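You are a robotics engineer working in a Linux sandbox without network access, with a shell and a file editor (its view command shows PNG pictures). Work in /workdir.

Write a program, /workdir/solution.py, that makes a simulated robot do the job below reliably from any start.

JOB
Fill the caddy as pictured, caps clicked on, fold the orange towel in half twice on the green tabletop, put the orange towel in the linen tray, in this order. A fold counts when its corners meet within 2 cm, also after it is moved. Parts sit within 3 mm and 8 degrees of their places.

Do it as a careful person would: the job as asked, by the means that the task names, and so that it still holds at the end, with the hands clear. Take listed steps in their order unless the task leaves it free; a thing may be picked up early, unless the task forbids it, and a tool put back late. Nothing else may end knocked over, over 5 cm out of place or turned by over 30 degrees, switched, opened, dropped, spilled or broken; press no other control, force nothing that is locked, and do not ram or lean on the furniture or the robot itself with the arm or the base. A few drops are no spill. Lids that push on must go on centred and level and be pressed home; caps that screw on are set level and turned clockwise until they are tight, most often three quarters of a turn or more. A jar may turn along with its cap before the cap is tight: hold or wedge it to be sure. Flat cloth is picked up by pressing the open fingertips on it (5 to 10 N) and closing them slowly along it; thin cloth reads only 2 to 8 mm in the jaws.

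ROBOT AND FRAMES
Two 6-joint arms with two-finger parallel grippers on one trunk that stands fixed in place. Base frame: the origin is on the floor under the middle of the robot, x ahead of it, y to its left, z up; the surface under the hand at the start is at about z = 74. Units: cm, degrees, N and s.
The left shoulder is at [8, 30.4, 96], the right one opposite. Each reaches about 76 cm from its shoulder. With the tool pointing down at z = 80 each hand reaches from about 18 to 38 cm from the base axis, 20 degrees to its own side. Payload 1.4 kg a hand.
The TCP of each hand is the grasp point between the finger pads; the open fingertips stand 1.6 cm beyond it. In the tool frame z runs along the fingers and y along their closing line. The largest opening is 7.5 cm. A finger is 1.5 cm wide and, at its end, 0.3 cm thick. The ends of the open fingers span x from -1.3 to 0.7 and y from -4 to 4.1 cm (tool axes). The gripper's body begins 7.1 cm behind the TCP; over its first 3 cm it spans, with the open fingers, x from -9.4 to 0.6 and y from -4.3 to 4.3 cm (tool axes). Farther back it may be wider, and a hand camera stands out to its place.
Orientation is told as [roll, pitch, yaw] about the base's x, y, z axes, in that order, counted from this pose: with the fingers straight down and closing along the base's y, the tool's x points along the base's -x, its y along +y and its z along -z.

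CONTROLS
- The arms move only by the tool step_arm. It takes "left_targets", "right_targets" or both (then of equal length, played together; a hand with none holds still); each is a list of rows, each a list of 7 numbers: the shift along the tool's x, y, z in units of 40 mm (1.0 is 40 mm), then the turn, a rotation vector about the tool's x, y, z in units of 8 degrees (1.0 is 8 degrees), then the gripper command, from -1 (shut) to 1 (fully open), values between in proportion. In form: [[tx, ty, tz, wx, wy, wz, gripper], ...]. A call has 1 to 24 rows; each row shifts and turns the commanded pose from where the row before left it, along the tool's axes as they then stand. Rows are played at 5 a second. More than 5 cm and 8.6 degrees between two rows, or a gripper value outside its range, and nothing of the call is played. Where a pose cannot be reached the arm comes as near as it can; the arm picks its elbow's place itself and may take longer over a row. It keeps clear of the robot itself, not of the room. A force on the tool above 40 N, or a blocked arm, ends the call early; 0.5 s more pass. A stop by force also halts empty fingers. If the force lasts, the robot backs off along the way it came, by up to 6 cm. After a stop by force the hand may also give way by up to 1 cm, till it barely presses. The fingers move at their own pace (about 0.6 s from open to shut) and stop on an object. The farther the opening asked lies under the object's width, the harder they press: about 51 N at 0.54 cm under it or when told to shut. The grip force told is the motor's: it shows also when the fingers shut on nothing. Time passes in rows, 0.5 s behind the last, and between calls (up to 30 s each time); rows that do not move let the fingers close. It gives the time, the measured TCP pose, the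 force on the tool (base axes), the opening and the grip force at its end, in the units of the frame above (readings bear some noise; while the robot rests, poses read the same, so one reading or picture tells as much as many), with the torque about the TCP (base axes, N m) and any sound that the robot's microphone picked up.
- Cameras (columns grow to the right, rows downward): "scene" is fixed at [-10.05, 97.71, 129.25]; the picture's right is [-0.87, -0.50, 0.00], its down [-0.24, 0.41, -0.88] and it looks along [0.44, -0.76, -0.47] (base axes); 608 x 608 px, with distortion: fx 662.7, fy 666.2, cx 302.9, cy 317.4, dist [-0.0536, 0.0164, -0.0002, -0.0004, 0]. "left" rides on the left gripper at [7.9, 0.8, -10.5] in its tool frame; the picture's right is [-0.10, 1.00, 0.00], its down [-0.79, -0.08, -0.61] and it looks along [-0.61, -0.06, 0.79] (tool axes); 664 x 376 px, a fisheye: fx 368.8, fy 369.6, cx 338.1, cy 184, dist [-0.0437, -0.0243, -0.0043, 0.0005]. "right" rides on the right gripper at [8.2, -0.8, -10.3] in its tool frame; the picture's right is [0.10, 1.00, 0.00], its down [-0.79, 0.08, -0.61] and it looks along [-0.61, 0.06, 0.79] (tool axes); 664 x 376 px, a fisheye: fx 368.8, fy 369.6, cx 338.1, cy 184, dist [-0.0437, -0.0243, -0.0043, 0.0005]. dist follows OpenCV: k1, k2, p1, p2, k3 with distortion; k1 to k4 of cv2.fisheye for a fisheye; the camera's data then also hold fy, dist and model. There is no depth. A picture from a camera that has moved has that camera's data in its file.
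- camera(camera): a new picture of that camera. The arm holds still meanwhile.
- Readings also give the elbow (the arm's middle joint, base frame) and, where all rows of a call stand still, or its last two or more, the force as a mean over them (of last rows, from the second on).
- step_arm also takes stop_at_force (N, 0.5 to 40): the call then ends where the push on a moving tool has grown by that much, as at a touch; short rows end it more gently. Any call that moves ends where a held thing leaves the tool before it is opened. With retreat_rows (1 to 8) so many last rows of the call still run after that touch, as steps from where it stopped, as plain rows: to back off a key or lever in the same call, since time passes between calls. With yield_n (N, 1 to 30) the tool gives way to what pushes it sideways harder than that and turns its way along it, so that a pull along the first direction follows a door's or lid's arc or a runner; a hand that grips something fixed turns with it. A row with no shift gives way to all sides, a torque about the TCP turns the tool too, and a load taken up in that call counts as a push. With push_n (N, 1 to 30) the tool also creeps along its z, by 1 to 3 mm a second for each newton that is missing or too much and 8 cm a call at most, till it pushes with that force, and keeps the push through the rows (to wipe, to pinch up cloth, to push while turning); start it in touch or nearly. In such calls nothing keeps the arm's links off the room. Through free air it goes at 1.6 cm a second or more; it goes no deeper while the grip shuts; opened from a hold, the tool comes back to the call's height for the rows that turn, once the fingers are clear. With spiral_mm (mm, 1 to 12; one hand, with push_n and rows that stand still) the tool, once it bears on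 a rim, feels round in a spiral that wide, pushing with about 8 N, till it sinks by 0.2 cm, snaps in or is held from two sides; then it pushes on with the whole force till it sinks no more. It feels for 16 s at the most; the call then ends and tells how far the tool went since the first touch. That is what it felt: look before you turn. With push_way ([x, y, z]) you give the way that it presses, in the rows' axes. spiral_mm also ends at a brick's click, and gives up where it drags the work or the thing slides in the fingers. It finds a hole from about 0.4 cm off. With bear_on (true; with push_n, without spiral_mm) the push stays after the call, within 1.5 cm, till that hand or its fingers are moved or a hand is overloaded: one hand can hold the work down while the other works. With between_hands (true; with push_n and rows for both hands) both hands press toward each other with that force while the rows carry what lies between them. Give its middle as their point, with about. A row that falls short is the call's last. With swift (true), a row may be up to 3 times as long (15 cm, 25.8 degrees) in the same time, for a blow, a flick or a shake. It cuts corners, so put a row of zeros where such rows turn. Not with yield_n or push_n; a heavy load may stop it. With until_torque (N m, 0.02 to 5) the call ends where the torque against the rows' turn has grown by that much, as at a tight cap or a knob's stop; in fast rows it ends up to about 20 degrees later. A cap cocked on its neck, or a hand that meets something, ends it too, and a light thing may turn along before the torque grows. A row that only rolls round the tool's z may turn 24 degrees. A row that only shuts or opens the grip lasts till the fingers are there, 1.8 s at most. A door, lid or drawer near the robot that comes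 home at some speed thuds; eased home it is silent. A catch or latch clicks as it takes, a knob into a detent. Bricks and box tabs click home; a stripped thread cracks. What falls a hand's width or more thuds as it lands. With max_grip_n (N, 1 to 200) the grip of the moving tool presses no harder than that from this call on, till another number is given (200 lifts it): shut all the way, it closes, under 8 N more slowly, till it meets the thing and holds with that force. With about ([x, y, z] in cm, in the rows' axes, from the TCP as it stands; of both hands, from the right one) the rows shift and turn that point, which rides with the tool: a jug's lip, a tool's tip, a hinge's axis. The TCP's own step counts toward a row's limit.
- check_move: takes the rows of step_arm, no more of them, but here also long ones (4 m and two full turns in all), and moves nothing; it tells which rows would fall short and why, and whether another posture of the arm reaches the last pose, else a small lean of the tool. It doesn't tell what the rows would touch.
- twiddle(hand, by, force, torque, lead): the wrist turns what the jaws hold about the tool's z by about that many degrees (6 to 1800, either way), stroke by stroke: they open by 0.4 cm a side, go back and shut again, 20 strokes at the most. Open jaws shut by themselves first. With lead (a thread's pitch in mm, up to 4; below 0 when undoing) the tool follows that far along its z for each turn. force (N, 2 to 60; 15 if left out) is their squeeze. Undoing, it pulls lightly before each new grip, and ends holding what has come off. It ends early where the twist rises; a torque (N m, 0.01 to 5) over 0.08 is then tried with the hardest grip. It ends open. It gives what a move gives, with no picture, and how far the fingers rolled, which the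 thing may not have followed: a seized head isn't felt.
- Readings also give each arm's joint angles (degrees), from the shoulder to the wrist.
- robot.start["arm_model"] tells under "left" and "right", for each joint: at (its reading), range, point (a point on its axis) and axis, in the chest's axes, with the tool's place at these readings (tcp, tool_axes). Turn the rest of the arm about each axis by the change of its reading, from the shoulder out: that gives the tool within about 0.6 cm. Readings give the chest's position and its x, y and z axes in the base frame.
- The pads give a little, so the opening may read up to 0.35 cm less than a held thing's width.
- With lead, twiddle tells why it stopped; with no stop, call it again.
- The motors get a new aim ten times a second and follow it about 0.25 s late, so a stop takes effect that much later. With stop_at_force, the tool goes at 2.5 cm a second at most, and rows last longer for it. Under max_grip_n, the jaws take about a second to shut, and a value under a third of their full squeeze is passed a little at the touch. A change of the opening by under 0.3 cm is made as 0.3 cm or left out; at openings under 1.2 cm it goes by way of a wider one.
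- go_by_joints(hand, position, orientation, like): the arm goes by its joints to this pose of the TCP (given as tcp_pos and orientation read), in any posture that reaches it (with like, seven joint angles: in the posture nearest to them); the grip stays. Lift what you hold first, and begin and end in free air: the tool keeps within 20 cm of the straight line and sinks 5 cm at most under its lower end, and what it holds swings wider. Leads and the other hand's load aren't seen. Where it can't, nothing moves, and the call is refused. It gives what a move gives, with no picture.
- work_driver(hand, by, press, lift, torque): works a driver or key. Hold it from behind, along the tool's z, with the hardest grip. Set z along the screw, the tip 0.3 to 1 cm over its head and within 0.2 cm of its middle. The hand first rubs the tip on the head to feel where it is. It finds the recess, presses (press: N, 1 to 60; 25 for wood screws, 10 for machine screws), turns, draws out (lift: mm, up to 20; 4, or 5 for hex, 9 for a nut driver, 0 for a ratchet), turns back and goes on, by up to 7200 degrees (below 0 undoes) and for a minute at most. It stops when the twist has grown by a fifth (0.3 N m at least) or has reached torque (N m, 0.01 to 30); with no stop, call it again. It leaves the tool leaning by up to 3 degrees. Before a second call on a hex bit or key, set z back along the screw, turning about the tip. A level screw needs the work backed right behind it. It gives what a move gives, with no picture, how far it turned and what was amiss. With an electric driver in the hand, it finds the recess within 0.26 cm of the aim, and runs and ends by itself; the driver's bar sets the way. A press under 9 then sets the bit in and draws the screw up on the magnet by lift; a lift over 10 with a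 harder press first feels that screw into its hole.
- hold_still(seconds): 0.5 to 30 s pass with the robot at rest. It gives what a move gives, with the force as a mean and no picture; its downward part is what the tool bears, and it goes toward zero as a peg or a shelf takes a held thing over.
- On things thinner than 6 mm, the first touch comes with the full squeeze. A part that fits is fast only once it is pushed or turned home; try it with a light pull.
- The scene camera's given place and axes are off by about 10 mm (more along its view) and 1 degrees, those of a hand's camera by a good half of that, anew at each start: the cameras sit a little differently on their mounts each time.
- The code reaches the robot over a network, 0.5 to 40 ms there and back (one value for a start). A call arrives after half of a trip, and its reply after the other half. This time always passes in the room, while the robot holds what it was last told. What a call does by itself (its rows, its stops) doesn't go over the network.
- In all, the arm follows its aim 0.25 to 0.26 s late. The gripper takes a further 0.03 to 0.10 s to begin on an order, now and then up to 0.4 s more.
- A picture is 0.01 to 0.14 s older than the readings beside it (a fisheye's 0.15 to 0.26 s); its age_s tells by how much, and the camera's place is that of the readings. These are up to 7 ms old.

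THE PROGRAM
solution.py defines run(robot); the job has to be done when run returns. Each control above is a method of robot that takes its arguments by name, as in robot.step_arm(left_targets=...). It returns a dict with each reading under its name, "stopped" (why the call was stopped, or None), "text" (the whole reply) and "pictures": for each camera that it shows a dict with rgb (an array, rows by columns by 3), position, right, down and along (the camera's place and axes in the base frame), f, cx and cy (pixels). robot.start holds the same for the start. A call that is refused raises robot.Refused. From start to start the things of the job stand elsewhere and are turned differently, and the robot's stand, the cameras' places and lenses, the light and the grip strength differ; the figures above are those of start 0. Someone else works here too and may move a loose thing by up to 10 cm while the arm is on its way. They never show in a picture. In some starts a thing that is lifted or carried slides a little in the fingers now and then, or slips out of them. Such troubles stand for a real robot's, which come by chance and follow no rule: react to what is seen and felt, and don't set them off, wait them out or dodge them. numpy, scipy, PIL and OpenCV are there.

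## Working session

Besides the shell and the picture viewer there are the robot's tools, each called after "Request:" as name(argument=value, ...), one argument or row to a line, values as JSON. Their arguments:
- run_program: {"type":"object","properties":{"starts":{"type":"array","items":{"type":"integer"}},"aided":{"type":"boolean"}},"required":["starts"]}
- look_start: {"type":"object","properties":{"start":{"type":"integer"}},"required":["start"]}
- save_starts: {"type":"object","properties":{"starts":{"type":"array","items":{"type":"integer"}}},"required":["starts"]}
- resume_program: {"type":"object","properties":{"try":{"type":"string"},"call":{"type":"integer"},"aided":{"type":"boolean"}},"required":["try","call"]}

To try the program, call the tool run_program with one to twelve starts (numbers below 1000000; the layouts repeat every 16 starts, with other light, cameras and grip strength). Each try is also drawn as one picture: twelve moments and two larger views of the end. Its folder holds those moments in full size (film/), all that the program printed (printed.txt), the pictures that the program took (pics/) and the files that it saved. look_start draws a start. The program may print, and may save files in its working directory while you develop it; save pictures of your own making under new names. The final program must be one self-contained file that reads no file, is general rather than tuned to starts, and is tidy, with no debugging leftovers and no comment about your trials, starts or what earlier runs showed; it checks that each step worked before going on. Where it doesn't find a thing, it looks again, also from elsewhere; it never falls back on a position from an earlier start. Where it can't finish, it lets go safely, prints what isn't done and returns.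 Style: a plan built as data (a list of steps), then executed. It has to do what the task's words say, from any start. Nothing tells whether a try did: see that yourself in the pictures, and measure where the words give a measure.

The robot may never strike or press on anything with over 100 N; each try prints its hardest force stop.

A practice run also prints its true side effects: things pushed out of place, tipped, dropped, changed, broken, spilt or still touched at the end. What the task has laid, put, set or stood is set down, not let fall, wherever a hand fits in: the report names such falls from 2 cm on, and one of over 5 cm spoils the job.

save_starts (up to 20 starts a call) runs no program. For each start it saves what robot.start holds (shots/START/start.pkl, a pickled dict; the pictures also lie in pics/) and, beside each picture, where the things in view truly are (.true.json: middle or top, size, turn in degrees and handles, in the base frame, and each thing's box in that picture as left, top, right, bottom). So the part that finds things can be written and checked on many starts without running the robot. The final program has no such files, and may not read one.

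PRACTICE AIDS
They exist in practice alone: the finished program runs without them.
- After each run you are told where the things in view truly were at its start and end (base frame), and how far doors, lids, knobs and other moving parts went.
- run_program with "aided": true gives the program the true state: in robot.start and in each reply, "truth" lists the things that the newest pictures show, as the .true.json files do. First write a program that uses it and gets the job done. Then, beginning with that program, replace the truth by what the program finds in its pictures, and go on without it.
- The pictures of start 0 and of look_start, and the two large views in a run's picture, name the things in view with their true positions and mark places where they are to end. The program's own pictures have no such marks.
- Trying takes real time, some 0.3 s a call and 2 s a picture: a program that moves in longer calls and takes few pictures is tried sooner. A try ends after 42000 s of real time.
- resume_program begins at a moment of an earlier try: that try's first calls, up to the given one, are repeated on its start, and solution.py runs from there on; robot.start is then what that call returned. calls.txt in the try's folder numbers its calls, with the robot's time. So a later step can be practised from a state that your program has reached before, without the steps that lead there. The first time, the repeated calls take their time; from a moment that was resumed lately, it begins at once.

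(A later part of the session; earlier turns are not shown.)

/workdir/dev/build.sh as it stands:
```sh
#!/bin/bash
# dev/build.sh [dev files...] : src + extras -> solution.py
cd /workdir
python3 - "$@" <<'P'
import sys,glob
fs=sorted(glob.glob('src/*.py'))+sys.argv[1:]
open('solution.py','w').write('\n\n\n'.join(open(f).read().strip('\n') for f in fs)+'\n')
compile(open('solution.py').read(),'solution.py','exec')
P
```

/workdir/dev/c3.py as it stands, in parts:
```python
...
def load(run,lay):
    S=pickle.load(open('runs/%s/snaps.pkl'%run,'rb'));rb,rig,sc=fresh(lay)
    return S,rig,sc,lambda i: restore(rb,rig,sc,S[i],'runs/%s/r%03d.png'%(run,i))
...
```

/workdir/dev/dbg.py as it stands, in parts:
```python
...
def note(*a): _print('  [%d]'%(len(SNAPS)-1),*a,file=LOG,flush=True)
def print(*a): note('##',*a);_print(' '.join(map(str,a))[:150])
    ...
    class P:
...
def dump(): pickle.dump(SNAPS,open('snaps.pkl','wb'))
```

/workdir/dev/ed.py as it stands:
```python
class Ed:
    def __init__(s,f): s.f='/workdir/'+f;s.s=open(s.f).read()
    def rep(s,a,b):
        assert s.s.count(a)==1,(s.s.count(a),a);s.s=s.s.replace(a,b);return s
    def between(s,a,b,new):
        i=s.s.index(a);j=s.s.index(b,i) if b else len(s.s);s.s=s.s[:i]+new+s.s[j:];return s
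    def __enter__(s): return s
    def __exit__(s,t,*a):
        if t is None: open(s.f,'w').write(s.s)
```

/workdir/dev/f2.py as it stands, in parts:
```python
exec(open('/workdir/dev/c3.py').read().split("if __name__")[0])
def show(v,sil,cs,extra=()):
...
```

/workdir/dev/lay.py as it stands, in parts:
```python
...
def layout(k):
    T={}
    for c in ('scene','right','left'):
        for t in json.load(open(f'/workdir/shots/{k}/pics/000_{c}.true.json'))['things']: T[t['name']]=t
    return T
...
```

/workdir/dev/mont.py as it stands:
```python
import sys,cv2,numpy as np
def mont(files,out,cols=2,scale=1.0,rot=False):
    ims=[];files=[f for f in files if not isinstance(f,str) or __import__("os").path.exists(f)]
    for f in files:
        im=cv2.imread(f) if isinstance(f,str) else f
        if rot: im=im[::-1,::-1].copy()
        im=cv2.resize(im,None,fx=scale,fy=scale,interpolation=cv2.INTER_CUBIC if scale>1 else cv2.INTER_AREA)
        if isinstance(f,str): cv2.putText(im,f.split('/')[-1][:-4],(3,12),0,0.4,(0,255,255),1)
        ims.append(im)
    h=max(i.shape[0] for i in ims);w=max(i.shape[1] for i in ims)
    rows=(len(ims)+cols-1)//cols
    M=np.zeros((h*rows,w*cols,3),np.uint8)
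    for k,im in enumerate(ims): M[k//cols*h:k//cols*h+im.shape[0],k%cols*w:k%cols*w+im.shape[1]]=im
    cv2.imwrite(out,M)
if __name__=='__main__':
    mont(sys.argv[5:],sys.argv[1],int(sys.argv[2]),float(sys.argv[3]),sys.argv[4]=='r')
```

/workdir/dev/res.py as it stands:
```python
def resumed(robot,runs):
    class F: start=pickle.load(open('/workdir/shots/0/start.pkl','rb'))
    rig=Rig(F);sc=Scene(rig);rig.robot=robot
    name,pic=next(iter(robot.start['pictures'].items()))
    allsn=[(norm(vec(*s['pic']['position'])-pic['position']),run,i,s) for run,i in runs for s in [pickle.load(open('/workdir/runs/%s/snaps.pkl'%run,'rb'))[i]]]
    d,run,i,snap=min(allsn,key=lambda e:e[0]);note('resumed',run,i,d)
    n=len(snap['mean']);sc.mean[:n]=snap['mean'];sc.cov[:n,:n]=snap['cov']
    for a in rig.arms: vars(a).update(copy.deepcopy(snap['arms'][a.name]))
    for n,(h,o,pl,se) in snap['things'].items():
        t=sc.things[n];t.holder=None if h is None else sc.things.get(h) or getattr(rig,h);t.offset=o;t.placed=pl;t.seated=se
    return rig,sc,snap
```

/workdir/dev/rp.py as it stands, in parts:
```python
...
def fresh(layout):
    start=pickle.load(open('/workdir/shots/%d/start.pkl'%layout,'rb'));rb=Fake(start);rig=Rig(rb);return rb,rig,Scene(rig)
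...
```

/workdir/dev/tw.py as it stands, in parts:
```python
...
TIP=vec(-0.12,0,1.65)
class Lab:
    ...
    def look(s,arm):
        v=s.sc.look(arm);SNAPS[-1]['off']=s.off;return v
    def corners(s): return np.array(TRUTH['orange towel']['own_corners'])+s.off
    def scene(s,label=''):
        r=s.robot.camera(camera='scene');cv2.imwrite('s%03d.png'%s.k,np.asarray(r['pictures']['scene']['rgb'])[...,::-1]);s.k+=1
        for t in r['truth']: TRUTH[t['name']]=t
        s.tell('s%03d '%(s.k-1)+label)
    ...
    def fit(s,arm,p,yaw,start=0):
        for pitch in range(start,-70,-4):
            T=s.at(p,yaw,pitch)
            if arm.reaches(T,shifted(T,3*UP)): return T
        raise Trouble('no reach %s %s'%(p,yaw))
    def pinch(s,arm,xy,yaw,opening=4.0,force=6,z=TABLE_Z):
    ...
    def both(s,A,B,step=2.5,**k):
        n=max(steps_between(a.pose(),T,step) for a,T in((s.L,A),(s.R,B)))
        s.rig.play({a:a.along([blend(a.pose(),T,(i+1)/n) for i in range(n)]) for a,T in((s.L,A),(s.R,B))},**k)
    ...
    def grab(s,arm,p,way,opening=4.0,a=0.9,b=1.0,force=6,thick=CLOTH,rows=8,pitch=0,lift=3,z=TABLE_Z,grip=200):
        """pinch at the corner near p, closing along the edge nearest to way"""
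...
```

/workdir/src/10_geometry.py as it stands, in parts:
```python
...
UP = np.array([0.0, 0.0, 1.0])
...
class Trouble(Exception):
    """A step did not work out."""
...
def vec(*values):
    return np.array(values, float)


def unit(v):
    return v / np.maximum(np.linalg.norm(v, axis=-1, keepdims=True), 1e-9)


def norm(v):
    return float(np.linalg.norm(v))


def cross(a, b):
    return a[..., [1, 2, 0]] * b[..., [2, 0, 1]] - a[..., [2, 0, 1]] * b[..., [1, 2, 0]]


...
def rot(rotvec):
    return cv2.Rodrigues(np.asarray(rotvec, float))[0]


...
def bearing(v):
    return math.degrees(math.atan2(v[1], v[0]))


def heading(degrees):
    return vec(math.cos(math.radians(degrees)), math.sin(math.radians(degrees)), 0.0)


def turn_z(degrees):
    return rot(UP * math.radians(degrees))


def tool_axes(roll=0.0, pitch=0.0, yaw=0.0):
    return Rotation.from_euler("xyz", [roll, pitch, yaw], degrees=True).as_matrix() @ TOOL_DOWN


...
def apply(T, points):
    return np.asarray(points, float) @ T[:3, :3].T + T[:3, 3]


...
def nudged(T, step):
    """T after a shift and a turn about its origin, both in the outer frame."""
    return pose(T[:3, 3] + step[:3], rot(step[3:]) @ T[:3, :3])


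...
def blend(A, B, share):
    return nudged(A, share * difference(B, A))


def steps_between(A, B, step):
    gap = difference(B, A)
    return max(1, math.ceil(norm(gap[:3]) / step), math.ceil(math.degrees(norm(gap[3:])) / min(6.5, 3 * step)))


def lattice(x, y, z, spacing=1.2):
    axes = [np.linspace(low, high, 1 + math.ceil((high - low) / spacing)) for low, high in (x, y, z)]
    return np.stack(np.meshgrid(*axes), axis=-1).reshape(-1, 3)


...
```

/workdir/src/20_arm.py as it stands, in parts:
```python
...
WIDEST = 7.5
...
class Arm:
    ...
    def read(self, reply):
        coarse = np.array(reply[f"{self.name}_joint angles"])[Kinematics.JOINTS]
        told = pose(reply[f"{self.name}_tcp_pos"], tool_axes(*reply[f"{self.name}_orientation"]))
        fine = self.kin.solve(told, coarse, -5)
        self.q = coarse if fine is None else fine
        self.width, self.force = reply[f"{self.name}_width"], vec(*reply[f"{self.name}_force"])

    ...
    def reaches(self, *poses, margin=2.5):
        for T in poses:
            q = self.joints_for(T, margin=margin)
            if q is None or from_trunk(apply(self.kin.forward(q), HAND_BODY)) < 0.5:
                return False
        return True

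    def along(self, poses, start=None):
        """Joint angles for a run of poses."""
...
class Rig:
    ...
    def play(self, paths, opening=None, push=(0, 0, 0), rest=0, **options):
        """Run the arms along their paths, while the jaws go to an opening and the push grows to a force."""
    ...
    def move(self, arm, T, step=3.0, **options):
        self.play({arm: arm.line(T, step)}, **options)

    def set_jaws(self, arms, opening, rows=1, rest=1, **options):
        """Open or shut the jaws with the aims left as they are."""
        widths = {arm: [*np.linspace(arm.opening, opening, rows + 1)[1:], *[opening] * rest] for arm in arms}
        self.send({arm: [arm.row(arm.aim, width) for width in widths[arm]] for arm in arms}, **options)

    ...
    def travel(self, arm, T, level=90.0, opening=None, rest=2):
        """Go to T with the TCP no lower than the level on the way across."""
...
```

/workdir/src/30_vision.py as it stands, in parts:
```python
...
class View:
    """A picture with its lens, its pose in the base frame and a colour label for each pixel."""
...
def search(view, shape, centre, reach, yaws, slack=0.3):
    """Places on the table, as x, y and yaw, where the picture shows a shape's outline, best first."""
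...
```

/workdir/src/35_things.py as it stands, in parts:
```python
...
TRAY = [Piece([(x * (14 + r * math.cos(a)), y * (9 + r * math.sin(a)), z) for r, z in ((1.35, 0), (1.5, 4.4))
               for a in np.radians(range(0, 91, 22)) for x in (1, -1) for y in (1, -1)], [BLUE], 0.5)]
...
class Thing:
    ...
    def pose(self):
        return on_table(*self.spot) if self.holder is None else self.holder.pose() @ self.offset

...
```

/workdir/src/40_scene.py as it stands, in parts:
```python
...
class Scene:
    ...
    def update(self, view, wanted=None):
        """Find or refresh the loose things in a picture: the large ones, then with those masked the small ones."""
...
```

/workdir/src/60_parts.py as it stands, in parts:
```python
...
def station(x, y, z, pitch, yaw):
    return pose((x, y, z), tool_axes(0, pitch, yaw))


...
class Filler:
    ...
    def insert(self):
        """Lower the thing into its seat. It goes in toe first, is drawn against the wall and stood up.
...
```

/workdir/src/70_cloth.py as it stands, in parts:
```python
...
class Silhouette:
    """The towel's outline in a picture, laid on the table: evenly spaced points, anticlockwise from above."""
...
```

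View /workdir/v/m.png

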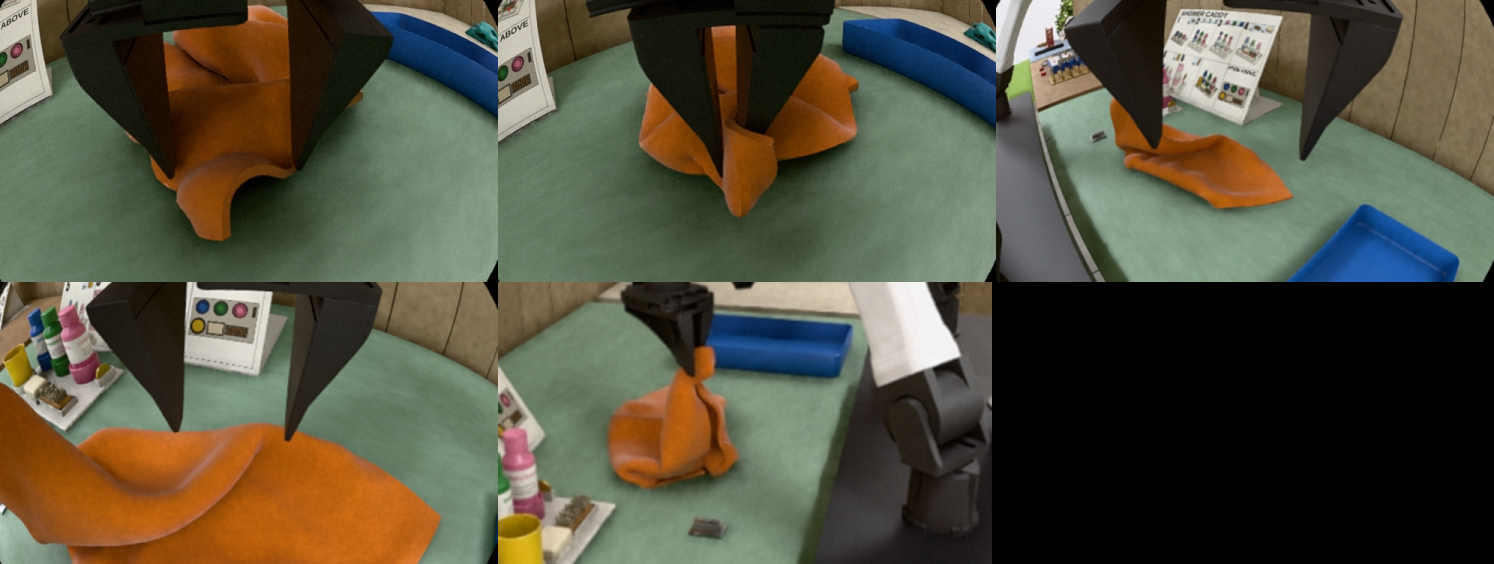

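```bash
cd /workdir
cat >> dev/tw.py <<'P'
    def stretch(s,mid,z,w0,w1,yaw=0,step=1.5,lim=1.2):
        u=heading(yaw+90)
        for w in np.arange(w0,w1,step):
            A,B=s.fit(s.L,vec(*mid,z)+u*w/2,yaw),s.fit(s.R,vec(*mid,z)-u*w/2,yaw);s.both(A,B,rest=1)
            got=(apply(s.L.pose(),TIP)-apply(s.R.pose(),TIP))@u
            note('span',w,round(got,2),s.L.force,s.R.force,s.L.width,s.R.width)
            if w-got>lim: break
        return got
    def carry(s,mid,z,w,yaw=0,step=2.5,pitch=0,**k):
        u=heading(yaw+90);s.both(s.fit(s.L,vec(*mid,z)+u*w/2,yaw,pitch),s.fit(s.R,vec(*mid,z)-u*w/2,yaw,pitch),step,**k)
P
cat > dev/e16.py <<'P'
def run(robot):
    b=Lab(robot);rig,sc,L,R=b.rig,b.sc,b.L,b.R
    try:
        rig.travel(L,station(30,44,99,-10,0),93,WIDEST)
        for st in ((32,-8,96,-5,50),(36,0,92,-10,30),(28,-30,100,5,-20)):
            rig.travel(R,station(*st),93,WIDEST);note([t.name for t in sc.update(b.look(R))],sc.tray.spot)
        b.scene();C=b.corners();m=C.mean(axis=0)
        d=unit((C[2]-C[3])*(1,1,0))
        for k in (3.5,5.5):
            b.pinch(R,C[2]+(-0.6,-0.7,0)-k*d+0.5*cross(UP,d),bearing(d)+15,6.0)
            if R.width>0.1: break
        rig.move(R,b.fit(R,(52,-32,84),bearing(d)+15))
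        C=b.corners();d=unit((m-C[3])*(1,1,0))
        for k in (1.0,3.5):
            b.pinch(L,C[3]+k*d+0.7*cross(UP,d),bearing(d),6.0)
            if L.width>0.1: break
        b.carry((42,-12),104,26,rest=3);b.scene();b.look(L);b.look(R)
        w=b.stretch((42,-12),104,27,50)-0.7;b.carry((42,-12),104,w,rest=2);b.scene();b.look(L);b.look(R)
        for x,z in ((54,101),(52,96),(42,86),(32,78),(28,75.5)):
            b.carry((x,-12),z,w,rest=2);b.scene(str((x,z)))
        b.look(L);b.look(R)
        rig.set_jaws([L,R],6.0,rows=4,rest=3);b.scene('open');b.look(L);b.look(R)
        b.carry((28,-12),96,w,rest=2,pitch=8);b.scene('up');b.look(L);b.look(R)
    except Trouble as e: print('TROUBLE',e)
    finally: dump()
P
dev/build.sh dev/dbg.py dev/res.py dev/tw.py dev/e16.py
```

```text
(no output)
```

Request:
resume_program(
  try="018_start19",
  call=321,
  aided=true,
)

```text
start 19: the program ran to its end; ended at 537 s after 64 calls; force stops 0; side effects: none; picture: runs/025_start19/film.png
truly, at the start (base frame, cm): shampoo bottle middle [37.7, 28.3, 79.1], turned 106.0 degrees; shower gel bottle middle [30.6, 25.3, 79.1], turned -142.0 degrees; conditioner bottle middle [23.1, 5.9, 79.1], turned -79.0 degrees; tooth mug middle [50.5, 47.9, 77.5], turned 121.0 degrees; guest soap middle [30.7, 37.0, 75.1], turned -88.0 degrees; small nail brush middle [21.4, 41.3, 75.2], turned -54.0 degrees; shower coin middle [31.2, 18.2, 75.8], turned -92.0 degrees; blue bottle cap middle [21.6, 31.5, 75.0], turned -120.0 degrees; green bottle cap middle [22.4, 26.7, 75.0], turned 0.0 degrees; pink bottle cap middle [32.9, 11.2, 75.0], turned -81.0 degrees; orange towel middle [49.4, -18.9, 76.1], its own corners [[45.7, -14.4, 74.2], [60.3, -21.5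, 74.3], [56.8, -29.7, 74.9], [37.4, -12.3, 74.3]], 25% lying open; green tabletop top [52.0, -11.0, 74.0], turned 90.0 degrees; kit basket top [37.2, -47.9, 74.4], turned -92.0 degrees; token holder middle [31.4, 18.2, 74.7], turned -92.0 degrees; shower caddy middle [50.0, 26.5, 75.7], turned -90.0 degrees; linen tray middle [37.2, -47.9, 76.2], turned -92.0 degrees
truly, at the end (base frame, cm): shampoo bottle middle [53.3, 33.8, 79.9], turned 109.0 degrees; shower gel bottle middle [53.3, 27.6, 79.9], turned -134.0 degrees; conditioner bottle middle [53.4, 21.3, 79.9], turned -46.0 degrees; tooth mug middle [47.0, 34.3, 78.3], turned 111.0 degrees; guest soap middle [46.8, 28.2, 75.9], turned -90.0 degrees; small nail brush middle [46.8, 21.6, 76.1], turned -90.0 degrees; shower coin middle [53.3, 16.9, 76.1], turned -90.0 degrees; blue bottle cap middle [53.3, 33.8, 84.9], turned 110.0 degrees; green bottle cap middle [53.3, 27.6, 84.9], turned 106.0 degrees; pink bottle cap middle [53.4, 21.3, 84.9], turned -70.0 degrees; orange towel middle [31.0, -13.9, 75.3], its own corners [[41.2, 0.6, 74.4], [35.1, -34.0, 74.3], [29.4, -33.1, 76.6], [23.1, 8.3, 74.3]], 44% lying open; green tabletop top [52.0, -11.0, 74.0], turned 90.0 degrees; kit basket top [37.2, -47.9, 74.4], turned -92.0 degrees; token holder middle [31.3, 18.3, 74.7], turned -92.0 degrees; linen tray middle [37.2, -47.9, 76.2], turned -92.0 degrees; shower caddy middle [50.1, 26.6, 75.7], turned -90.0 degrees
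```

```bash
cd /workdir; cat runs/025_start19/log.txt | cut -c1-230; ls runs/025_start19 | tr '\n' ' '
```

```text
  [-1] resumed 018_start19 106 0.03316624790355597
  [0] ['caddy', 'blue bottle', 'green bottle'] [0. 0. 0.]
  [1] ['caddy', 'coin holder'] [0. 0. 0.]
  [2] ['tray'] [ 36.9  -48.65  -1.84]
  [2] s000  [[46.4, -14.7, 74.2], [61.0, -21.8, 74.3], [57.5, -30.0, 74.9], [38.1, -12.6, 74.3]] 80.2 0.25 L [30.33 44.03 97.33] 7.5 R [ 27.89 -29.93  98.52] 7.5
  [4] pinch [ 54.61 -28.02  74.9 ] [  0.     0.   -26.89] [ 54.2  -27.86  74.83] [ 54.17 -27.97  74.52] [ 1.9 -0.9 13.4] [ 54.75 -27.14  74.46] [ 2.1 -0.7 13.4] w 1.22
  [5] pinched [[46.4, -14.7, 74.2], [60.1, -23.8, 74.3], [58.6, -28.6, 78.8], [38.1, -12.6, 74.3]] 82.0 0.24 L [30.33 44.03 97.33] 7.5 R [ 54.97 -27.66  77.72] 1.1
  [7] pinch [ 39.3  -12.52  74.3 ] [  0.   -16.   -29.56] [ 39.51 -12.89  74.98] [ 39.44 -12.87  74.69] [-3.8  4.4 11.8] [ 39.83 -12.64  74.8 ] [-1.8  1.9 12.9] w 0.76
  [8] pinched [[46.4, -14.7, 74.3], [55.8, -34.0, 76.8], [55.6, -33.1, 84.6], [36.2, -10.5, 78.2]] 87.8 0.25 L [ 39.19 -12.29  76.59] 0.74 R [ 51.95 -32.13  83.64] 1.1
  [8] s001  [[38.8, -4.4, 83.1], [48.0, -26.3, 98.0], [45.3, -25.4, 105.4], [37.5, -0.5, 104.1]] 106.9 0.26 L [ 41.59   0.94 103.97] 0.72 R [ 41.9  -25.26 103.77] 1.08
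  [10] span 27.0 26.97 [-0.7 -0.8  0.1] [3.8 1.1 1.9] 0.72 1.08
  [10] span 28.5 28.41 [-5.2  4.9 -4.2] [3.2 1.4 1.8] 0.72 1.08
  [10] span 30.0 29.82 [ 0.5 -0.7 -0.8] [3.7 1.1 1.9] 0.72 1.08
  [10] span 31.5 31.4 [ 3.2 -4.8  2.9] [3.6 1.  1.7] 0.72 1.08
  [10] span 33.0 32.85 [ 4.  -4.9  2.5] [3.5 1.2 2. ] 0.72 1.08
  [10] span 34.5 34.13 [ 6.  -6.9  3.7] [3.1 1.  1.9] 0.72 1.08
  [10] span 36.0 35.83 [-2.9  0.8 -2.3] [-4.9  1.6 -4.6] 0.72 1.08
  [10] span 37.5 36.92 [ 6.  -6.1  4.7] [ 1.2  1.6 -1.5] 0.72 1.08
  [10] span 39.0 37.88 [ 3.7 -5.4  2.7] [3.1 1.4 2.1] 0.72 1.08
  [10] span 40.5 38.49 [ 3.9 -6.4  1.8] [-6.5  2.9 -5.7] 0.74 1.08
  [10] s002  [[37.8, -0.3, 83.3], [47.7, -32.7, 98.0], [45.6, -30.8, 105.4], [38.0, 4.9, 104.6]] 107.0 0.2 L [ 41.99   6.45 103.83] 0.72 R [ 41.98 -30.79 103.82] 1.08
  [12] s003 (54, 101) [[50.8, 0.1, 80.7], [60.0, -32.4, 95.5], [57.4, -30.6, 102.8], [50.0, 5.0, 101.0]] 103.7 0.21 L [ 54.08   6.31 101.04] 0.72 R [ 53.94 -30.81 100.68] 1.08
  [12] s004 (52, 96) [[47.2, -0.0, 76.0], [57.9, -32.3, 90.1], [55.9, -30.5, 97.6], [47.8, 5.4, 97.0]] 99.5 0.19 L [51.81  6.64 96.21] 0.72 R [ 52.14 -30.85  95.98] 1.08
  [12] s005 (42, 86) [[46.4, -0.4, 74.3], [47.0, -32.2, 78.9], [46.2, -30.5, 86.5], [39.0, 5.2, 88.6]] 89.9 0.24 L [42.03  6.68 86.15] 0.72 R [ 42.2  -30.72  85.85] 1.08
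  [12] s006 (32, 78) [[43.4, -0.0, 74.4], [39.3, -33.9, 74.3], [36.1, -30.6, 78.6], [29.2, 5.4, 80.5]] 82.0 0.36 L [32.32  6.68 77.93] 0.72 R [ 32.19 -30.66  78.08] 1.08
  [12] s007 (28, 75.5) [[41.9, 0.3, 74.4], [36.0, -33.8, 74.3], [32.4, -30.6, 76.4], [25.4, 5.1, 78.2]] 79.7 0.4 L [28.34  6.4  75.76] 0.72 R [ 28.45 -30.54  75.78] 1.08
  [14] s008 open [[41.9, 0.3, 74.4], [35.9, -34.3, 74.3], [30.5, -33.0, 76.5], [24.3, 6.6, 75.1]] 79.9 0.44 L [28.03  6.89 75.6 ] 6.02 R [ 28.04 -31.12  75.72] 6.0
  [16] s009 up [[41.9, 0.3, 74.4], [35.8, -34.3, 74.3], [30.1, -33.4, 76.6], [23.8, 8.0, 74.3]] 79.9 0.44 L [28.14  7.33 95.49] 6.02 R [ 28.01 -31.14  95.77] 6.0
calls.txt film film.png log.txt o000.jpg o001.jpg o002.jpg pics printed.txt r000.png r001.png r002.png r003.png r004.png r005.png r006.png r007.png r008.png r009.png r010.png r011.png r012.png r013.png r014.png r015.png r016.png r017.png r018.png s000.png s001.png s002.png s003.png s004.png s005.png s006.png s007.png s008.png s009.png snaps.pkl solution.py 
```

```bash
cd /workdir && cat > dev/mm.py <<'P'
"""mm.py RUNNO COLS SCALE r4 s2 ... : montage of hand (upright) and cropped scene pictures"""
import sys,glob;sys.path.insert(0,'/workdir/dev')
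from mont import mont
import cv2
R=glob.glob('/workdir/runs/%s*/'%sys.argv[1])[0];ims=[]
for k in sys.argv[4:]:
    im=cv2.imread(R+'%s%03d.%s'%(k[0],int(k[1:]),'jpg' if k[0]=='o' else 'png'))
    if im is None: continue
    im=im[::-1,::-1].copy() if k[0]=='r' else im if k[0]=='o' else cv2.resize(im[130:400,70:547],(664,376))
    cv2.putText(im,k,(3,16),0,0.6,(0,255,255),1);ims.append(im)
mont(ims,'/workdir/v/m.png',int(sys.argv[2]),float(sys.argv[3]))
P
python3 dev/mm.py 025 3 0.7 r4 r5 r8 s2 r11 r12 s9 r17 r18
```

```text
(no output)
```

View /workdir/v/m.png

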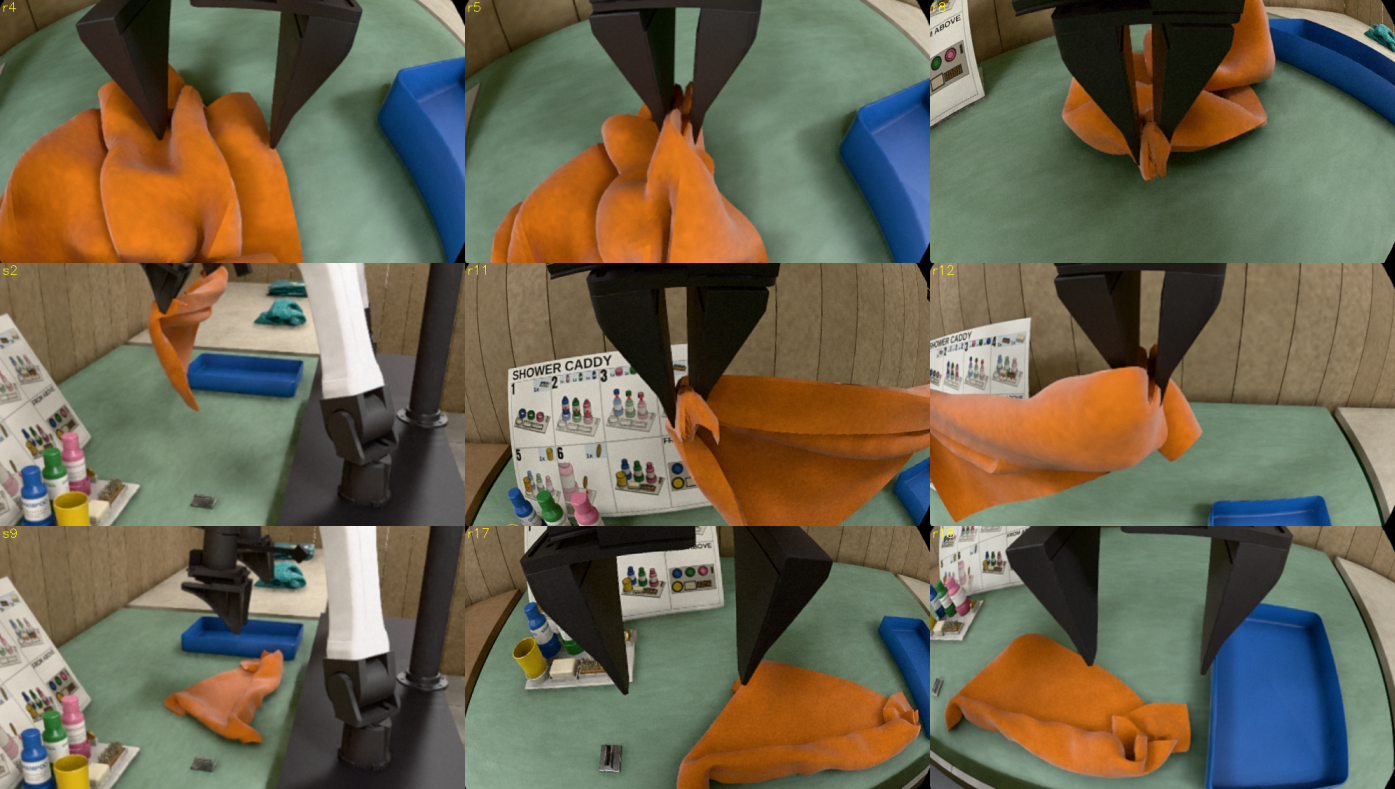

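```bash
cd /workdir && cat > dev/f3.py <<'P'
exec(open('/workdir/dev/rp.py').read())
from lay import layout
for k in range(16):
    T=layout(k);t=T.get('linen tray') or T.get('kit basket')
    st=pickle.load(open('shots/%d/start.pkl'%k,'rb'))
    out=[]
    for cam in ('scene','right'):
        v=View(st['pictures'][cam]);s=search(v,TRAY,vec(45,-45),25,np.arange(-90,90,6),0.9);out.append(s[0].round(0).tolist() if s else None)
    print(k,'tray',t and (t.get('centre',t.get('top')),t['yaw']),out,'holder',T['token holder']['centre'][:2],'caddy',T['shower caddy']['centre'][:2],'towel',T['orange towel']['centre'][:2])
P
python3 dev/f3.py
```

```text
0 tray ([37.0, -36.2, 76.2], -98.0) [None, [38.0, -37.0, -12.0]] holder [28.5, 24.2] caddy [45.0, 36.5] towel [40.3, -12.3]
1 tray ([41.0, -38.6, 74.4], -108.0) [None, [41.0, -38.0, -12.0]] holder [32.8, 27.5] caddy [50.0, 36.5] towel [41.3, -12.2]
2 tray ([50.5, -45.3, 74.4], -84.0) [[50.0, -45.0, 6.0], [46.0, -44.0, 6.0]] holder [45.6, 11.7] caddy [50.0, 26.5] towel [43.0, -15.5]
3 tray ([37.2, -47.9, 76.2], -92.0) [None, [39.0, -47.0, 0.0]] holder [31.4, 18.2] caddy [50.0, 26.5] towel [49.4, -18.9]
4 tray ([50.6, -46.2, 76.2], -71.0) [None, [49.0, -47.0, 18.0]] holder [50.8, 10.3] caddy [55.0, 31.5] towel [44.5, -6.0]Traceback (most recent call last):
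  File "/workdir/dev/f3.py", line 9, in <module>
    print(k,'tray',t and (t.get('centre',t.get('top')),t['yaw']),out,'holder',T['token holder']['centre'][:2],'caddy',T['shower caddy']['centre'][:2],'towel',T['orange towel']['centre'][:2])
                                                                                                                      ~^^^^^^^^^^^^^^^^
KeyError: 'shower caddy'
```

```bash
cd /workdir && cat > dev/f3.py <<'P'
exec(open('/workdir/dev/rp.py').read())
from lay import layout
LAY=[]
for k in range(16):
    T=layout(k);t=T.get('linen tray') or T.get('kit basket');tb=T['green tabletop']['top']
    if t: tray=[*t.get('centre',t.get('top'))[:2],t['yaw']+90]
    else:
        st=pickle.load(open('shots/%d/start.pkl'%k,'rb'));s=search(View(st['pictures']['scene']),TRAY,vec(45,-45),25,np.arange(-90,90,6),0.9);tray=s[0].round().tolist() if s else None
    LAY.append(dict(tray=tray,holder=T['token holder']['centre'][:2],caddy=[tb[0]-2,tb[1]+37.5],front=tb[0]-34,towel=T['orange towel']['centre'][:2]));print(k,bool(t),LAY[-1])
pickle.dump(LAY,open('dev/LAY.pkl','wb'))
P
python3 dev/f3.py
```

```text
0 True {'tray': [37.0, -36.2, -8.0], 'holder': [28.5, 24.2], 'caddy': [45.0, 36.5], 'front': 13.0, 'towel': [40.3, -12.3]}
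1 True {'tray': [41.0, -38.6, -18.0], 'holder': [32.8, 27.5], 'caddy': [50.0, 36.5], 'front': 18.0, 'towel': [41.3, -12.2]}
2 True {'tray': [50.5, -45.3, 6.0], 'holder': [45.6, 11.7], 'caddy': [50.0, 26.5], 'front': 18.0, 'towel': [43.0, -15.5]}
3 True {'tray': [37.2, -47.9, -2.0], 'holder': [31.4, 18.2], 'caddy': [50.0, 26.5], 'front': 18.0, 'towel': [49.4, -18.9]}
4 True {'tray': [50.6, -46.2, 19.0], 'holder': [50.8, 10.3], 'caddy': [55.0, 31.5], 'front': 23.0, 'towel': [44.5, -6.0]}
5 True {'tray': [39.9, -37.8, -2.0], 'holder': [42.6, 28.8], 'caddy': [55.0, 41.5], 'front': 23.0, 'towel': [50.1, -6.4]}Traceback (most recent call last):
  File "/workdir/dev/f3.py", line 5, in <module>
    T=layout(k);t=T.get('linen tray') or T.get('kit basket');tb=T['green tabletop']['top']
                                                                ~^^^^^^^^^^^^^^^^^^
KeyError: 'green tabletop'
```

```bash
cd /workdir && sed -i "s/tb=T\['green tabletop'\]\['top'\]/tb=T['green tabletop']['top'] if 'green tabletop' in T else np.array(T['shower caddy']['centre'][:2])+(2,-37.5)/" dev/f3.py && python3 dev/f3.py | tail -10
```

```text
6 True {'tray': [41.6, -56.8, 13.0], 'holder': [27.4, 6.6], 'caddy': [np.float64(50.0), np.float64(21.5)], 'front': np.float64(18.0), 'towel': [48.7, -17.5]}
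7 True {'tray': [47.6, -45.5, 1.0], 'holder': [50.6, 5.9], 'caddy': [60.0, 26.5], 'front': 28.0, 'towel': [54.8, -13.9]}
8 True {'tray': [49.3, -39.5, -6.0], 'holder': [43.2, 13.1], 'caddy': [55.0, 31.5], 'front': 23.0, 'towel': [51.4, -10.7]}
9 True {'tray': [53.8, -43.5, 13.0], 'holder': [41.6, 9.8], 'caddy': [60.0, 31.5], 'front': 28.0, 'towel': [52.8, -15.2]}
10 True {'tray': [56.4, -45.9, 9.0], 'holder': [34.5, 15.4], 'caddy': [60.0, 36.5], 'front': 28.0, 'towel': [48.4, -9.9]}
11 True {'tray': [51.8, -49.9, -11.0], 'holder': [52.6, 10.1], 'caddy': [60.0, 31.5], 'front': 28.0, 'towel': [47.4, -17.4]}
12 True {'tray': [46.3, -58.1, 19.0], 'holder': [46.9, 1.5], 'caddy': [50.0, 21.5], 'front': 18.0, 'towel': [40.5, -23.9]}
13 True {'tray': [43.4, -33.0, -2.0], 'holder': [38.5, 24.6], 'caddy': [55.0, 36.5], 'front': 23.0, 'towel': [49.5, -11.0]}
14 True {'tray': [42.3, -44.5, 24.0], 'holder': [27.7, 15.1], 'caddy': [45.0, 36.5], 'front': 13.0, 'towel': [45.5, -6.3]}
15 True {'tray': [50.1, -52.0, -10.0], 'holder': [37.5, 20.4], 'caddy': [50.0, 31.5], 'front': 18.0, 'towel': [44.2, -14.5]}
```

```bash
cd /workdir && cat > dev/f4.py <<'P'
exec(open('/workdir/dev/rp.py').read())
LAY=pickle.load(open('dev/LAY.pkl','rb'))
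def rect(c,size,yaw,sp=1.5):
    g=lattice((-size[0]/2,size[0]/2),(-size[1]/2,size[1]/2),(0,0),sp);return (g@turn_z(yaw).T)[:,:2]+c[:2]
for size,rad in (((25,45),58),((25,45),63),((15,45),58)):
  print(size,rad)
  for k,l in enumerate(LAY):
    obs=np.vstack([rect(np.array(l['tray']),(31,21),l['tray'][2]),rect(np.array(l['holder']),(4,4),0),rect(np.array(l['caddy']),(12.4,21.6),0),rect(np.array(l['caddy'])+(18,-5),(19,53),0)])
    best=(-9,)
    for yaw in range(-60,61,5):
        R=turn_z(yaw)[:2,:2];C=lattice((25,60),(-35,15),(0,0),1)[:,:2]
        cs=C[:,None]+(np.array([(-1,1),(1,1),(1,-1),(-1,-1)])*np.array(size)/2)@R.T
        ok=(np.linalg.norm(cs[:,:2]-(8,30.4),axis=2).max(1)<rad)&(np.linalg.norm(cs[:,2:]-(8,-30.4),axis=2).max(1)<rad)&(cs[...,0].min(1)>max(l['front']+0.5,25))
        if not ok.any(): continue
        loc=(obs[None]-C[ok][:,None])@R;d=np.abs(loc)-np.array(size)/2
        gap=(np.linalg.norm(np.maximum(d,0),axis=2)+np.minimum(d.max(2),0)).min(1);i=gap.argmax()
        if gap[i]-abs(yaw)/60>best[0]: best=(gap[i]-abs(yaw)/60,round(gap[i],1),yaw,C[ok][i].tolist())
    print(k,[float(best[1]),*best[2:]],end='; ')
  print()
P
python3 dev/f4.py
```

```text
(25, 45) 58
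0 [0.7, 0, [39.0, -1.0]]; 1 [2.1, -5, [40.0, 0.0]]; 2 [-0.3, 5, [43.0, -13.0]]; 3 [3.6, 0, [42.0, -11.0]]; 4 [-0.8, -5, [40.0, -13.0]]; 5 [4.3, 0, [38.0, 0.0]]; 6 [3.1, 10, [43.0, -19.0]]; 7 [-3.2, -5, [43.0, -15.0]]; 8 [-3.0, 5, [51.0, -8.0]]; 9 [-1.8, 10, [45.0, -13.0]]; 10 [3.0, 0, [52.0, -5.0]]; 11 [0.2, -5, [43.0, -14.0]]; 12 [0.0, 0, [38.0, -23.0]]; 13 [-0.1, 0, [51.0, 0.0]]; 14 [0.4, 15, [43.0, -7.0]]; 15 [5.9, 0, [38.0, -10.0]]; 
(25, 45) 63
0 [0.7, 0, [39.0, -1.0]]; 1 [2.1, -5, [40.0, 0.0]]; 2 [-0.3, 5, [43.0, -13.0]]; 3 [3.6, 0, [42.0, -11.0]]; 4 [-0.8, -5, [40.0, -13.0]]; 5 [4.3, 0, [38.0, 0.0]]; 6 [3.1, 10, [43.0, -19.0]]; 7 [-3.2, -5, [43.0, -15.0]]; 8 [-2.7, 5, [54.0, -8.0]]; 9 [-0.1, 0, [56.0, -7.0]]; 10 [3.3, -10, [49.0, -7.0]]; 11 [0.5, -10, [49.0, -15.0]]; 12 [0.0, 0, [38.0, -23.0]]; 13 [-0.1, 0, [51.0, 0.0]]; 14 [0.4, 15, [43.0, -7.0]]; 15 [5.9, 0, [38.0, -10.0]]; 
(15, 45) 58
0 [2.9, 0, [43.0, 0.0]]; 1 [5.9, 35, [45.0, -2.0]]; 2 [3.1, 0, [33.0, -10.0]]; 3 [5.2, 35, [46.0, -10.0]]; 4 [8.3, 0, [33.0, -7.0]]; 5 [4.5, 5, [52.0, 0.0]]; 6 [5.5, -15, [39.0, -17.0]]; 7 [4.1, 0, [37.0, -8.0]]; 8 [1.3, 0, [54.0, -4.0]]; 9 [3.2, 0, [55.0, -5.0]]; 10 [7.6, -10, [49.0, -4.0]]; 11 [6.4, 5, [38.0, -7.0]]; 12 [4.4, 0, [33.0, -21.0]]; 13 [1.2, 0, [50.0, 2.0]]; 14 [4.1, -5, [40.0, -4.0]]; 15 [7.1, 30, [48.0, -11.0]]; 
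```

```bash
cd /workdir
cat > dev/e17.py <<'P'
def run(robot):
    b=Lab(robot);rig,sc,L,R=b.rig,b.sc,b.L,b.R
    try:
        rig.travel(L,station(30,44,99,-10,0),93,WIDEST)
        for st in ((32,-8,96,-5,50),(36,0,92,-10,30),(28,-30,100,5,-20)):
            rig.travel(R,station(*st),93,WIDEST);note([t.name for t in sc.update(b.look(R))],sc.tray.spot)
        b.scene();C=b.corners();m=C.mean(axis=0)
        d=unit((C[2]-C[3])*(1,1,0))
        for k in (3.0,5.5):
            b.pinch(R,C[2]+(-0.6,-0.7,0)-k*d+1.5*cross(UP,d),bearing(d)+15,6.0)
            if R.width>0.1: break
        rig.move(R,b.fit(R,(52,-32,84),bearing(d)+15))
        C=b.corners();d=unit((m-C[3])*(1,1,0))
        for k in (1.0,3.5):
            b.pinch(L,C[3]+k*d+0.7*cross(UP,d),bearing(d),6.0)
            if L.width>0.1: break
        b.carry((42,-12),104,28,rest=1)
        w=b.stretch((42,-12),104,30,50,step=2)-1.0
        for x,z in ((55,103),(55,100),(44,93),(32,82),(28,77)):
            b.carry((x,-12),z,w,rest=1);b.scene(str((x,z)))
        rig.move(R,b.fit(R,(28,-24,76),0));rig.set_jaws([R],6.0,rows=2,rest=2);rig.move(R,b.fit(R,(26,-24,96),20));b.look(R);b.scene()
        for w in (5.5,7.4):
            C=b.corners();b.grab(R,C[0],unit((C[3]-C[0])*(1,1,0)),w,0.8,1.3)
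            if R.width>0.1: break
        b.carry((42,-10),100,16,rest=1);b.scene()
        w=b.stretch((42,-10),100,16,30,step=1.5)-1.0
        b.carry((45,-10),122,w,rest=4);b.scene('hang');b.look(L);b.look(R)
        for x,z in ((58,119),(50,114),(40,95),(30,78),(28,75.5)):
            b.carry((x,-10),z,w,rest=1);b.scene(str((x,z)))
        b.look(L);b.look(R)
        rig.set_jaws([L,R],6.0,rows=4,rest=3);b.scene('open');b.look(L);b.look(R)
        b.carry((26,-10),92,w+8,rest=2,pitch=12);b.scene('up');b.look(L);b.look(R)
    except Trouble as e: print('TROUBLE',e)
    finally: dump()
P
dev/build.sh dev/dbg.py dev/res.py dev/tw.py dev/e17.py; cat > dev/f5.py <<'P'
exec(open('/workdir/dev/rp.py').read())
rb,rig,sc=fresh(3);TIP=vec(-0.12,0,1.65)
for z in (100,110,115,120,124):
  for x in (30,35,40,45,50,55,60):
    o=[]
    for arm,y in ((rig.left,0),(rig.left,-12),(rig.right,-20)):
      ok=[p for p in range(0,-91,-5) for R in [tool_axes(0,p,0)] if arm.reaches(pose(vec(x,y,z)-R@TIP,R))]
      o.append('%d..%d'%(ok[0],ok[-1]) if ok else '-')
    print(x,z,'/'.join(o),end=' | ')
  print()
P
python3 dev/f5.py
```

```text
30 100 -10..-90/-35..-90/0..-85 | 35 100 -15..-90/-40..-90/-5..-90 | 40 100 -20..-90/-45..-90/-5..-90 | 45 100 -25..-90/-50..-90/-10..-90 | 50 100 -35..-90/-60..-90/-15..-90 | 55 100 -45..-90/-65..-90/-25..-90 | 60 100 -55..-90/-75..-90/-35..-90 | 
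30 110 -40..-90/-65..-90/-25..-90 | 35 110 -40..-90/-65..-90/-25..-90 | 40 110 -40..-90/-65..-90/-25..-90 | 45 110 -45..-90/-70..-90/-30..-90 | 50 110 -50..-90/-70..-90/-35..-90 | 55 110 -60..-90/-80..-90/-40..-90 | 60 110 -65..-90/-85..-90/-50..-90 | 
30 115 -55..-90/-75..-90/-40..-90 | 35 115 -50..-90/-75..-90/-35..-90 | 40 115 -50..-90/-75..-90/-35..-90 | 45 115 -55..-90/-75..-90/-40..-90 | 50 115 -60..-90/-80..-90/-45..-90 | 55 115 -65..-90/-85..-90/-50..-90 | 60 115 -75..-90/-/-55..-90 | 
30 120 -65..-90/-85..-90/-50..-90 | 35 120 -60..-90/-80..-90/-45..-90 | 40 120 -65..-90/-80..-90/-45..-90 | 45 120 -65..-90/-85..-90/-50..-90 | 50 120 -70..-90/-85..-90/-55..-90 | 55 120 -75..-90/-/-60..-90 | 60 120 -80..-90/-/-65..-90 | 
30 124 -75..-90/-85..-85/-60..-90 | 35 124 -70..-90/-90..-90/-55..-90 | 40 124 -70..-90/-90..-90/-55..-90 | 45 124 -75..-90/-90..-90/-55..-90 | 50 124 -75..-90/-/-60..-90 | 55 124 -80..-90/-/-65..-90 | 60 124 -90..-90/-/-70..-90 | 
```

```bash
cd /workdir && python3 - <<'P'
import sys;sys.path.insert(0,'dev')
from ed import Ed
with Ed('dev/tw.py') as e:
    e.rep("u=heading(yaw+90);s.both(s.fit(s.L,vec(*mid,z)+u*w/2,yaw,pitch),s.fit(s.R,vec(*mid,z)-u*w/2,yaw,pitch),step,**k)",
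     """u=heading(yaw+90);s.glide({s.L:(vec(*mid,z)+u*w/2,yaw,pitch),s.R:(vec(*mid,z)-u*w/2,yaw,pitch)},step,**k)
    def lean(s,arm,p,yaw,pitch=0):
        p=vec(*p);out=unit((p-arm.kin.points[0])*(1,1,0))
        for lean in range(0,91,2):
            R=rot(math.radians(lean)*cross(out,UP))@tool_axes(0,pitch,yaw);T=pose(p-R@TIP,R)
            if arm.reaches(T,margin=3): return T
        raise Trouble('no lean %s %s'%(arm.name,p))
    def glide(s,goals,step=2.5,**k):
        ends={a:s.lean(a,*g) for a,g in goals.items()};n=max(steps_between(a.pose(),T,step) for a,T in ends.items());P={}
        for a,T in ends.items():
            A=a.pose()@pose(TIP);B=T@pose(TIP);P[a]=[]
            for i in range(n):
                M=blend(A,B,(i+1)/n);out=unit((M[:3,3]-a.kin.points[0])*(1,1,0))
                for lean in range(0,60,2):
                    N=nudged(M,np.r_[0,0,0,math.radians(lean)*cross(out,UP)])@pose(-TIP)
                    if a.reaches(N,margin=1): break
                P[a].append(N)
        s.rig.play({a:a.along(P[a]) for a in P},**k)""")
    e.rep("A,B=s.fit(s.L,vec(*mid,z)+u*w/2,yaw),s.fit(s.R,vec(*mid,z)-u*w/2,yaw);s.both(A,B,rest=1)","s.carry(mid,z,w,yaw,rest=1)")
with Ed('dev/e17.py') as e:
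    e.rep("b.carry((45,-10),122,w,rest=4)","b.carry((40,-10),121,w,rest=4)")
    e.rep("((58,119),(50,114),(40,95),(30,78),(28,75.5))","((54,117),(46,112),(38,95),(30,78),(28,75.5))")
P
dev/build.sh dev/dbg.py dev/res.py dev/tw.py dev/e17.py
```

```text
(no output)
```

Request:
resume_program(
  try="018_start19",
  call=321,
  aided=true,
)

```text
start 19: the program ran to its end; ended at 501 s after 24 calls; force stops 0; side effects: kit towel is still touched; picture: runs/026_start19/film.png
truly, at the start (base frame, cm): shampoo bottle middle [37.7, 28.3, 79.1], turned 106.0 degrees; shower gel bottle middle [30.6, 25.3, 79.1], turned -142.0 degrees; conditioner bottle middle [23.1, 5.9, 79.1], turned -79.0 degrees; tooth mug middle [50.5, 47.9, 77.5], turned 121.0 degrees; guest soap middle [30.7, 37.0, 75.1], turned -88.0 degrees; small nail brush middle [21.4, 41.3, 75.2], turned -54.0 degrees; shower coin middle [31.2, 18.2, 75.8], turned -92.0 degrees; blue bottle cap middle [21.6, 31.5, 75.0], turned -120.0 degrees; green bottle cap middle [22.4, 26.7, 75.0], turned 0.0 degrees; pink bottle cap middle [32.9, 11.2, 75.0], turned -81.0 degrees; orange towel middle [49.4, -18.9, 76.1], its own corners [[45.7, -14.4, 74.2], [60.3, -21.5, 74.3], [56.8, -29.7, 74.9], [37.4, -12.3, 74.3]], 25% lying open; green tabletop top [52.0, -11.0, 74.0], turned 90.0 degrees; kit basket top [37.2, -47.9, 74.4], turned -92.0 degrees; token holder middle [31.4, 18.2, 74.7], turned -92.0 degrees; shower caddy middle [50.0, 26.5, 75.7], turned -90.0 degrees; linen tray middle [37.2, -47.9, 76.2], turned -92.0 degrees
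truly, at the end (base frame, cm): shampoo bottle middle [53.3, 33.8, 79.9], turned 109.0 degrees; shower gel bottle middle [53.3, 27.6, 79.9], turned -134.0 degrees; conditioner bottle middle [53.4, 21.3, 79.9], turned -46.0 degrees; tooth mug middle [47.0, 34.3, 78.3], turned 111.0 degrees; guest soap middle [46.8, 28.2, 75.9], turned -90.0 degrees; small nail brush middle [46.8, 21.6, 76.1], turned -90.0 degrees; shower coin middle [53.3, 16.9, 76.1], turned -90.0 degrees; blue bottle cap middle [53.3, 33.8, 84.9], turned 110.0 degrees; green bottle cap middle [53.3, 27.6, 84.9], turned 106.0 degrees; pink bottle cap middle [53.4, 21.3, 84.9], turned -70.0 degrees; orange towel middle [47.7, -22.0, 78.4], its own corners [[45.8, -14.5, 74.3], [55.4, -32.2, 77.5], [54.8, -32.6, 84.4], [35.5, -12.2, 76.0]], 24% lying open; green tabletop top [52.0, -11.0, 74.0], turned 90.0 degrees; kit basket top [37.2, -47.9, 74.4], turned -92.0 degrees; linen tray middle [37.2, -47.9, 76.2], turned -92.0 degrees; token holder middle [31.3, 18.3, 74.7], turned -92.0 degrees; shower caddy middle [50.1, 26.6, 75.7], turned -90.0 degrees
TROUBLE stopped in row 6 (left hand): the held thing left the tool; the commanded pose is now the measured one
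```

```bash
cd /workdir; tail -n +5 runs/026_start19/log.txt | cut -c1-200 | grep -v span;  grep span runs/026_start19/log.txt | cut -c1-25 | tr '\n' ' '
```

```text
  [2] s000  [[46.4, -14.7, 74.2], [61.0, -21.8, 74.3], [57.5, -30.0, 74.9], [38.1, -12.6, 74.3]] 80.2 0.25 L [30.33 44.02 97.33] 7.5 R [ 28.02 -29.69  98.65] 7.5
  [4] pinch [ 55.65 -27.61  74.9 ] [  0.    -4.   -26.89] [ 55.33 -27.5   74.86] [ 55.36 -27.55  74.36] [ 1.4 -0.5 11.8] [ 55.95 -26.85  74.64] [ 4.6  0.2 11.3] w 1.1
  [5] pinched [[46.4, -14.7, 74.2], [60.2, -23.2, 74.3], [58.9, -28.1, 77.7], [38.1, -12.6, 74.3]] 81.2 0.24 L [30.33 44.02 97.33] 7.5 R [ 55.77 -27.44  77.13] 1.01
  [7] REPLY t 501.3 {'stopped in row 6 (left hand)': 'the held thing left the tool; the commanded pose is now the measured one'}
  [7] ## TROUBLE stopped in row 6 (left hand): the held thing left the tool; the commanded pose is now the measured one
```

```bash
cd /workdir && tail -5 runs/026_start19/calls.txt | cut -c1-300; python3 dev/mm.py 026 3 0.7 r4 r5 r7; grep -n "left the tool" -r runs/*/log.txt | head
```

```text
341 495.1 s camera
342 497.1 s step_arm
343 498.2 s step_arm
344 498.2 s camera
345 501.3 s step_arm
runs/016_start19/log.txt:290:  [56] REPLY t 305.5 {'stopped in row 5 (left hand)': 'the held thing left the tool; the commanded pose is now the measured one'}
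runs/016_start19/log.txt:291:  [56] ## brush: stopped in row 5 (left hand): the held thing left the tool; the commanded pose is now the measured one
runs/026_start19/log.txt:8:  [7] REPLY t 501.3 {'stopped in row 6 (left hand)': 'the held thing left the tool; the commanded pose is now the measured one'}
runs/026_start19/log.txt:9:  [7] ## TROUBLE stopped in row 6 (left hand): the held thing left the tool; the commanded pose is now the measured one
```

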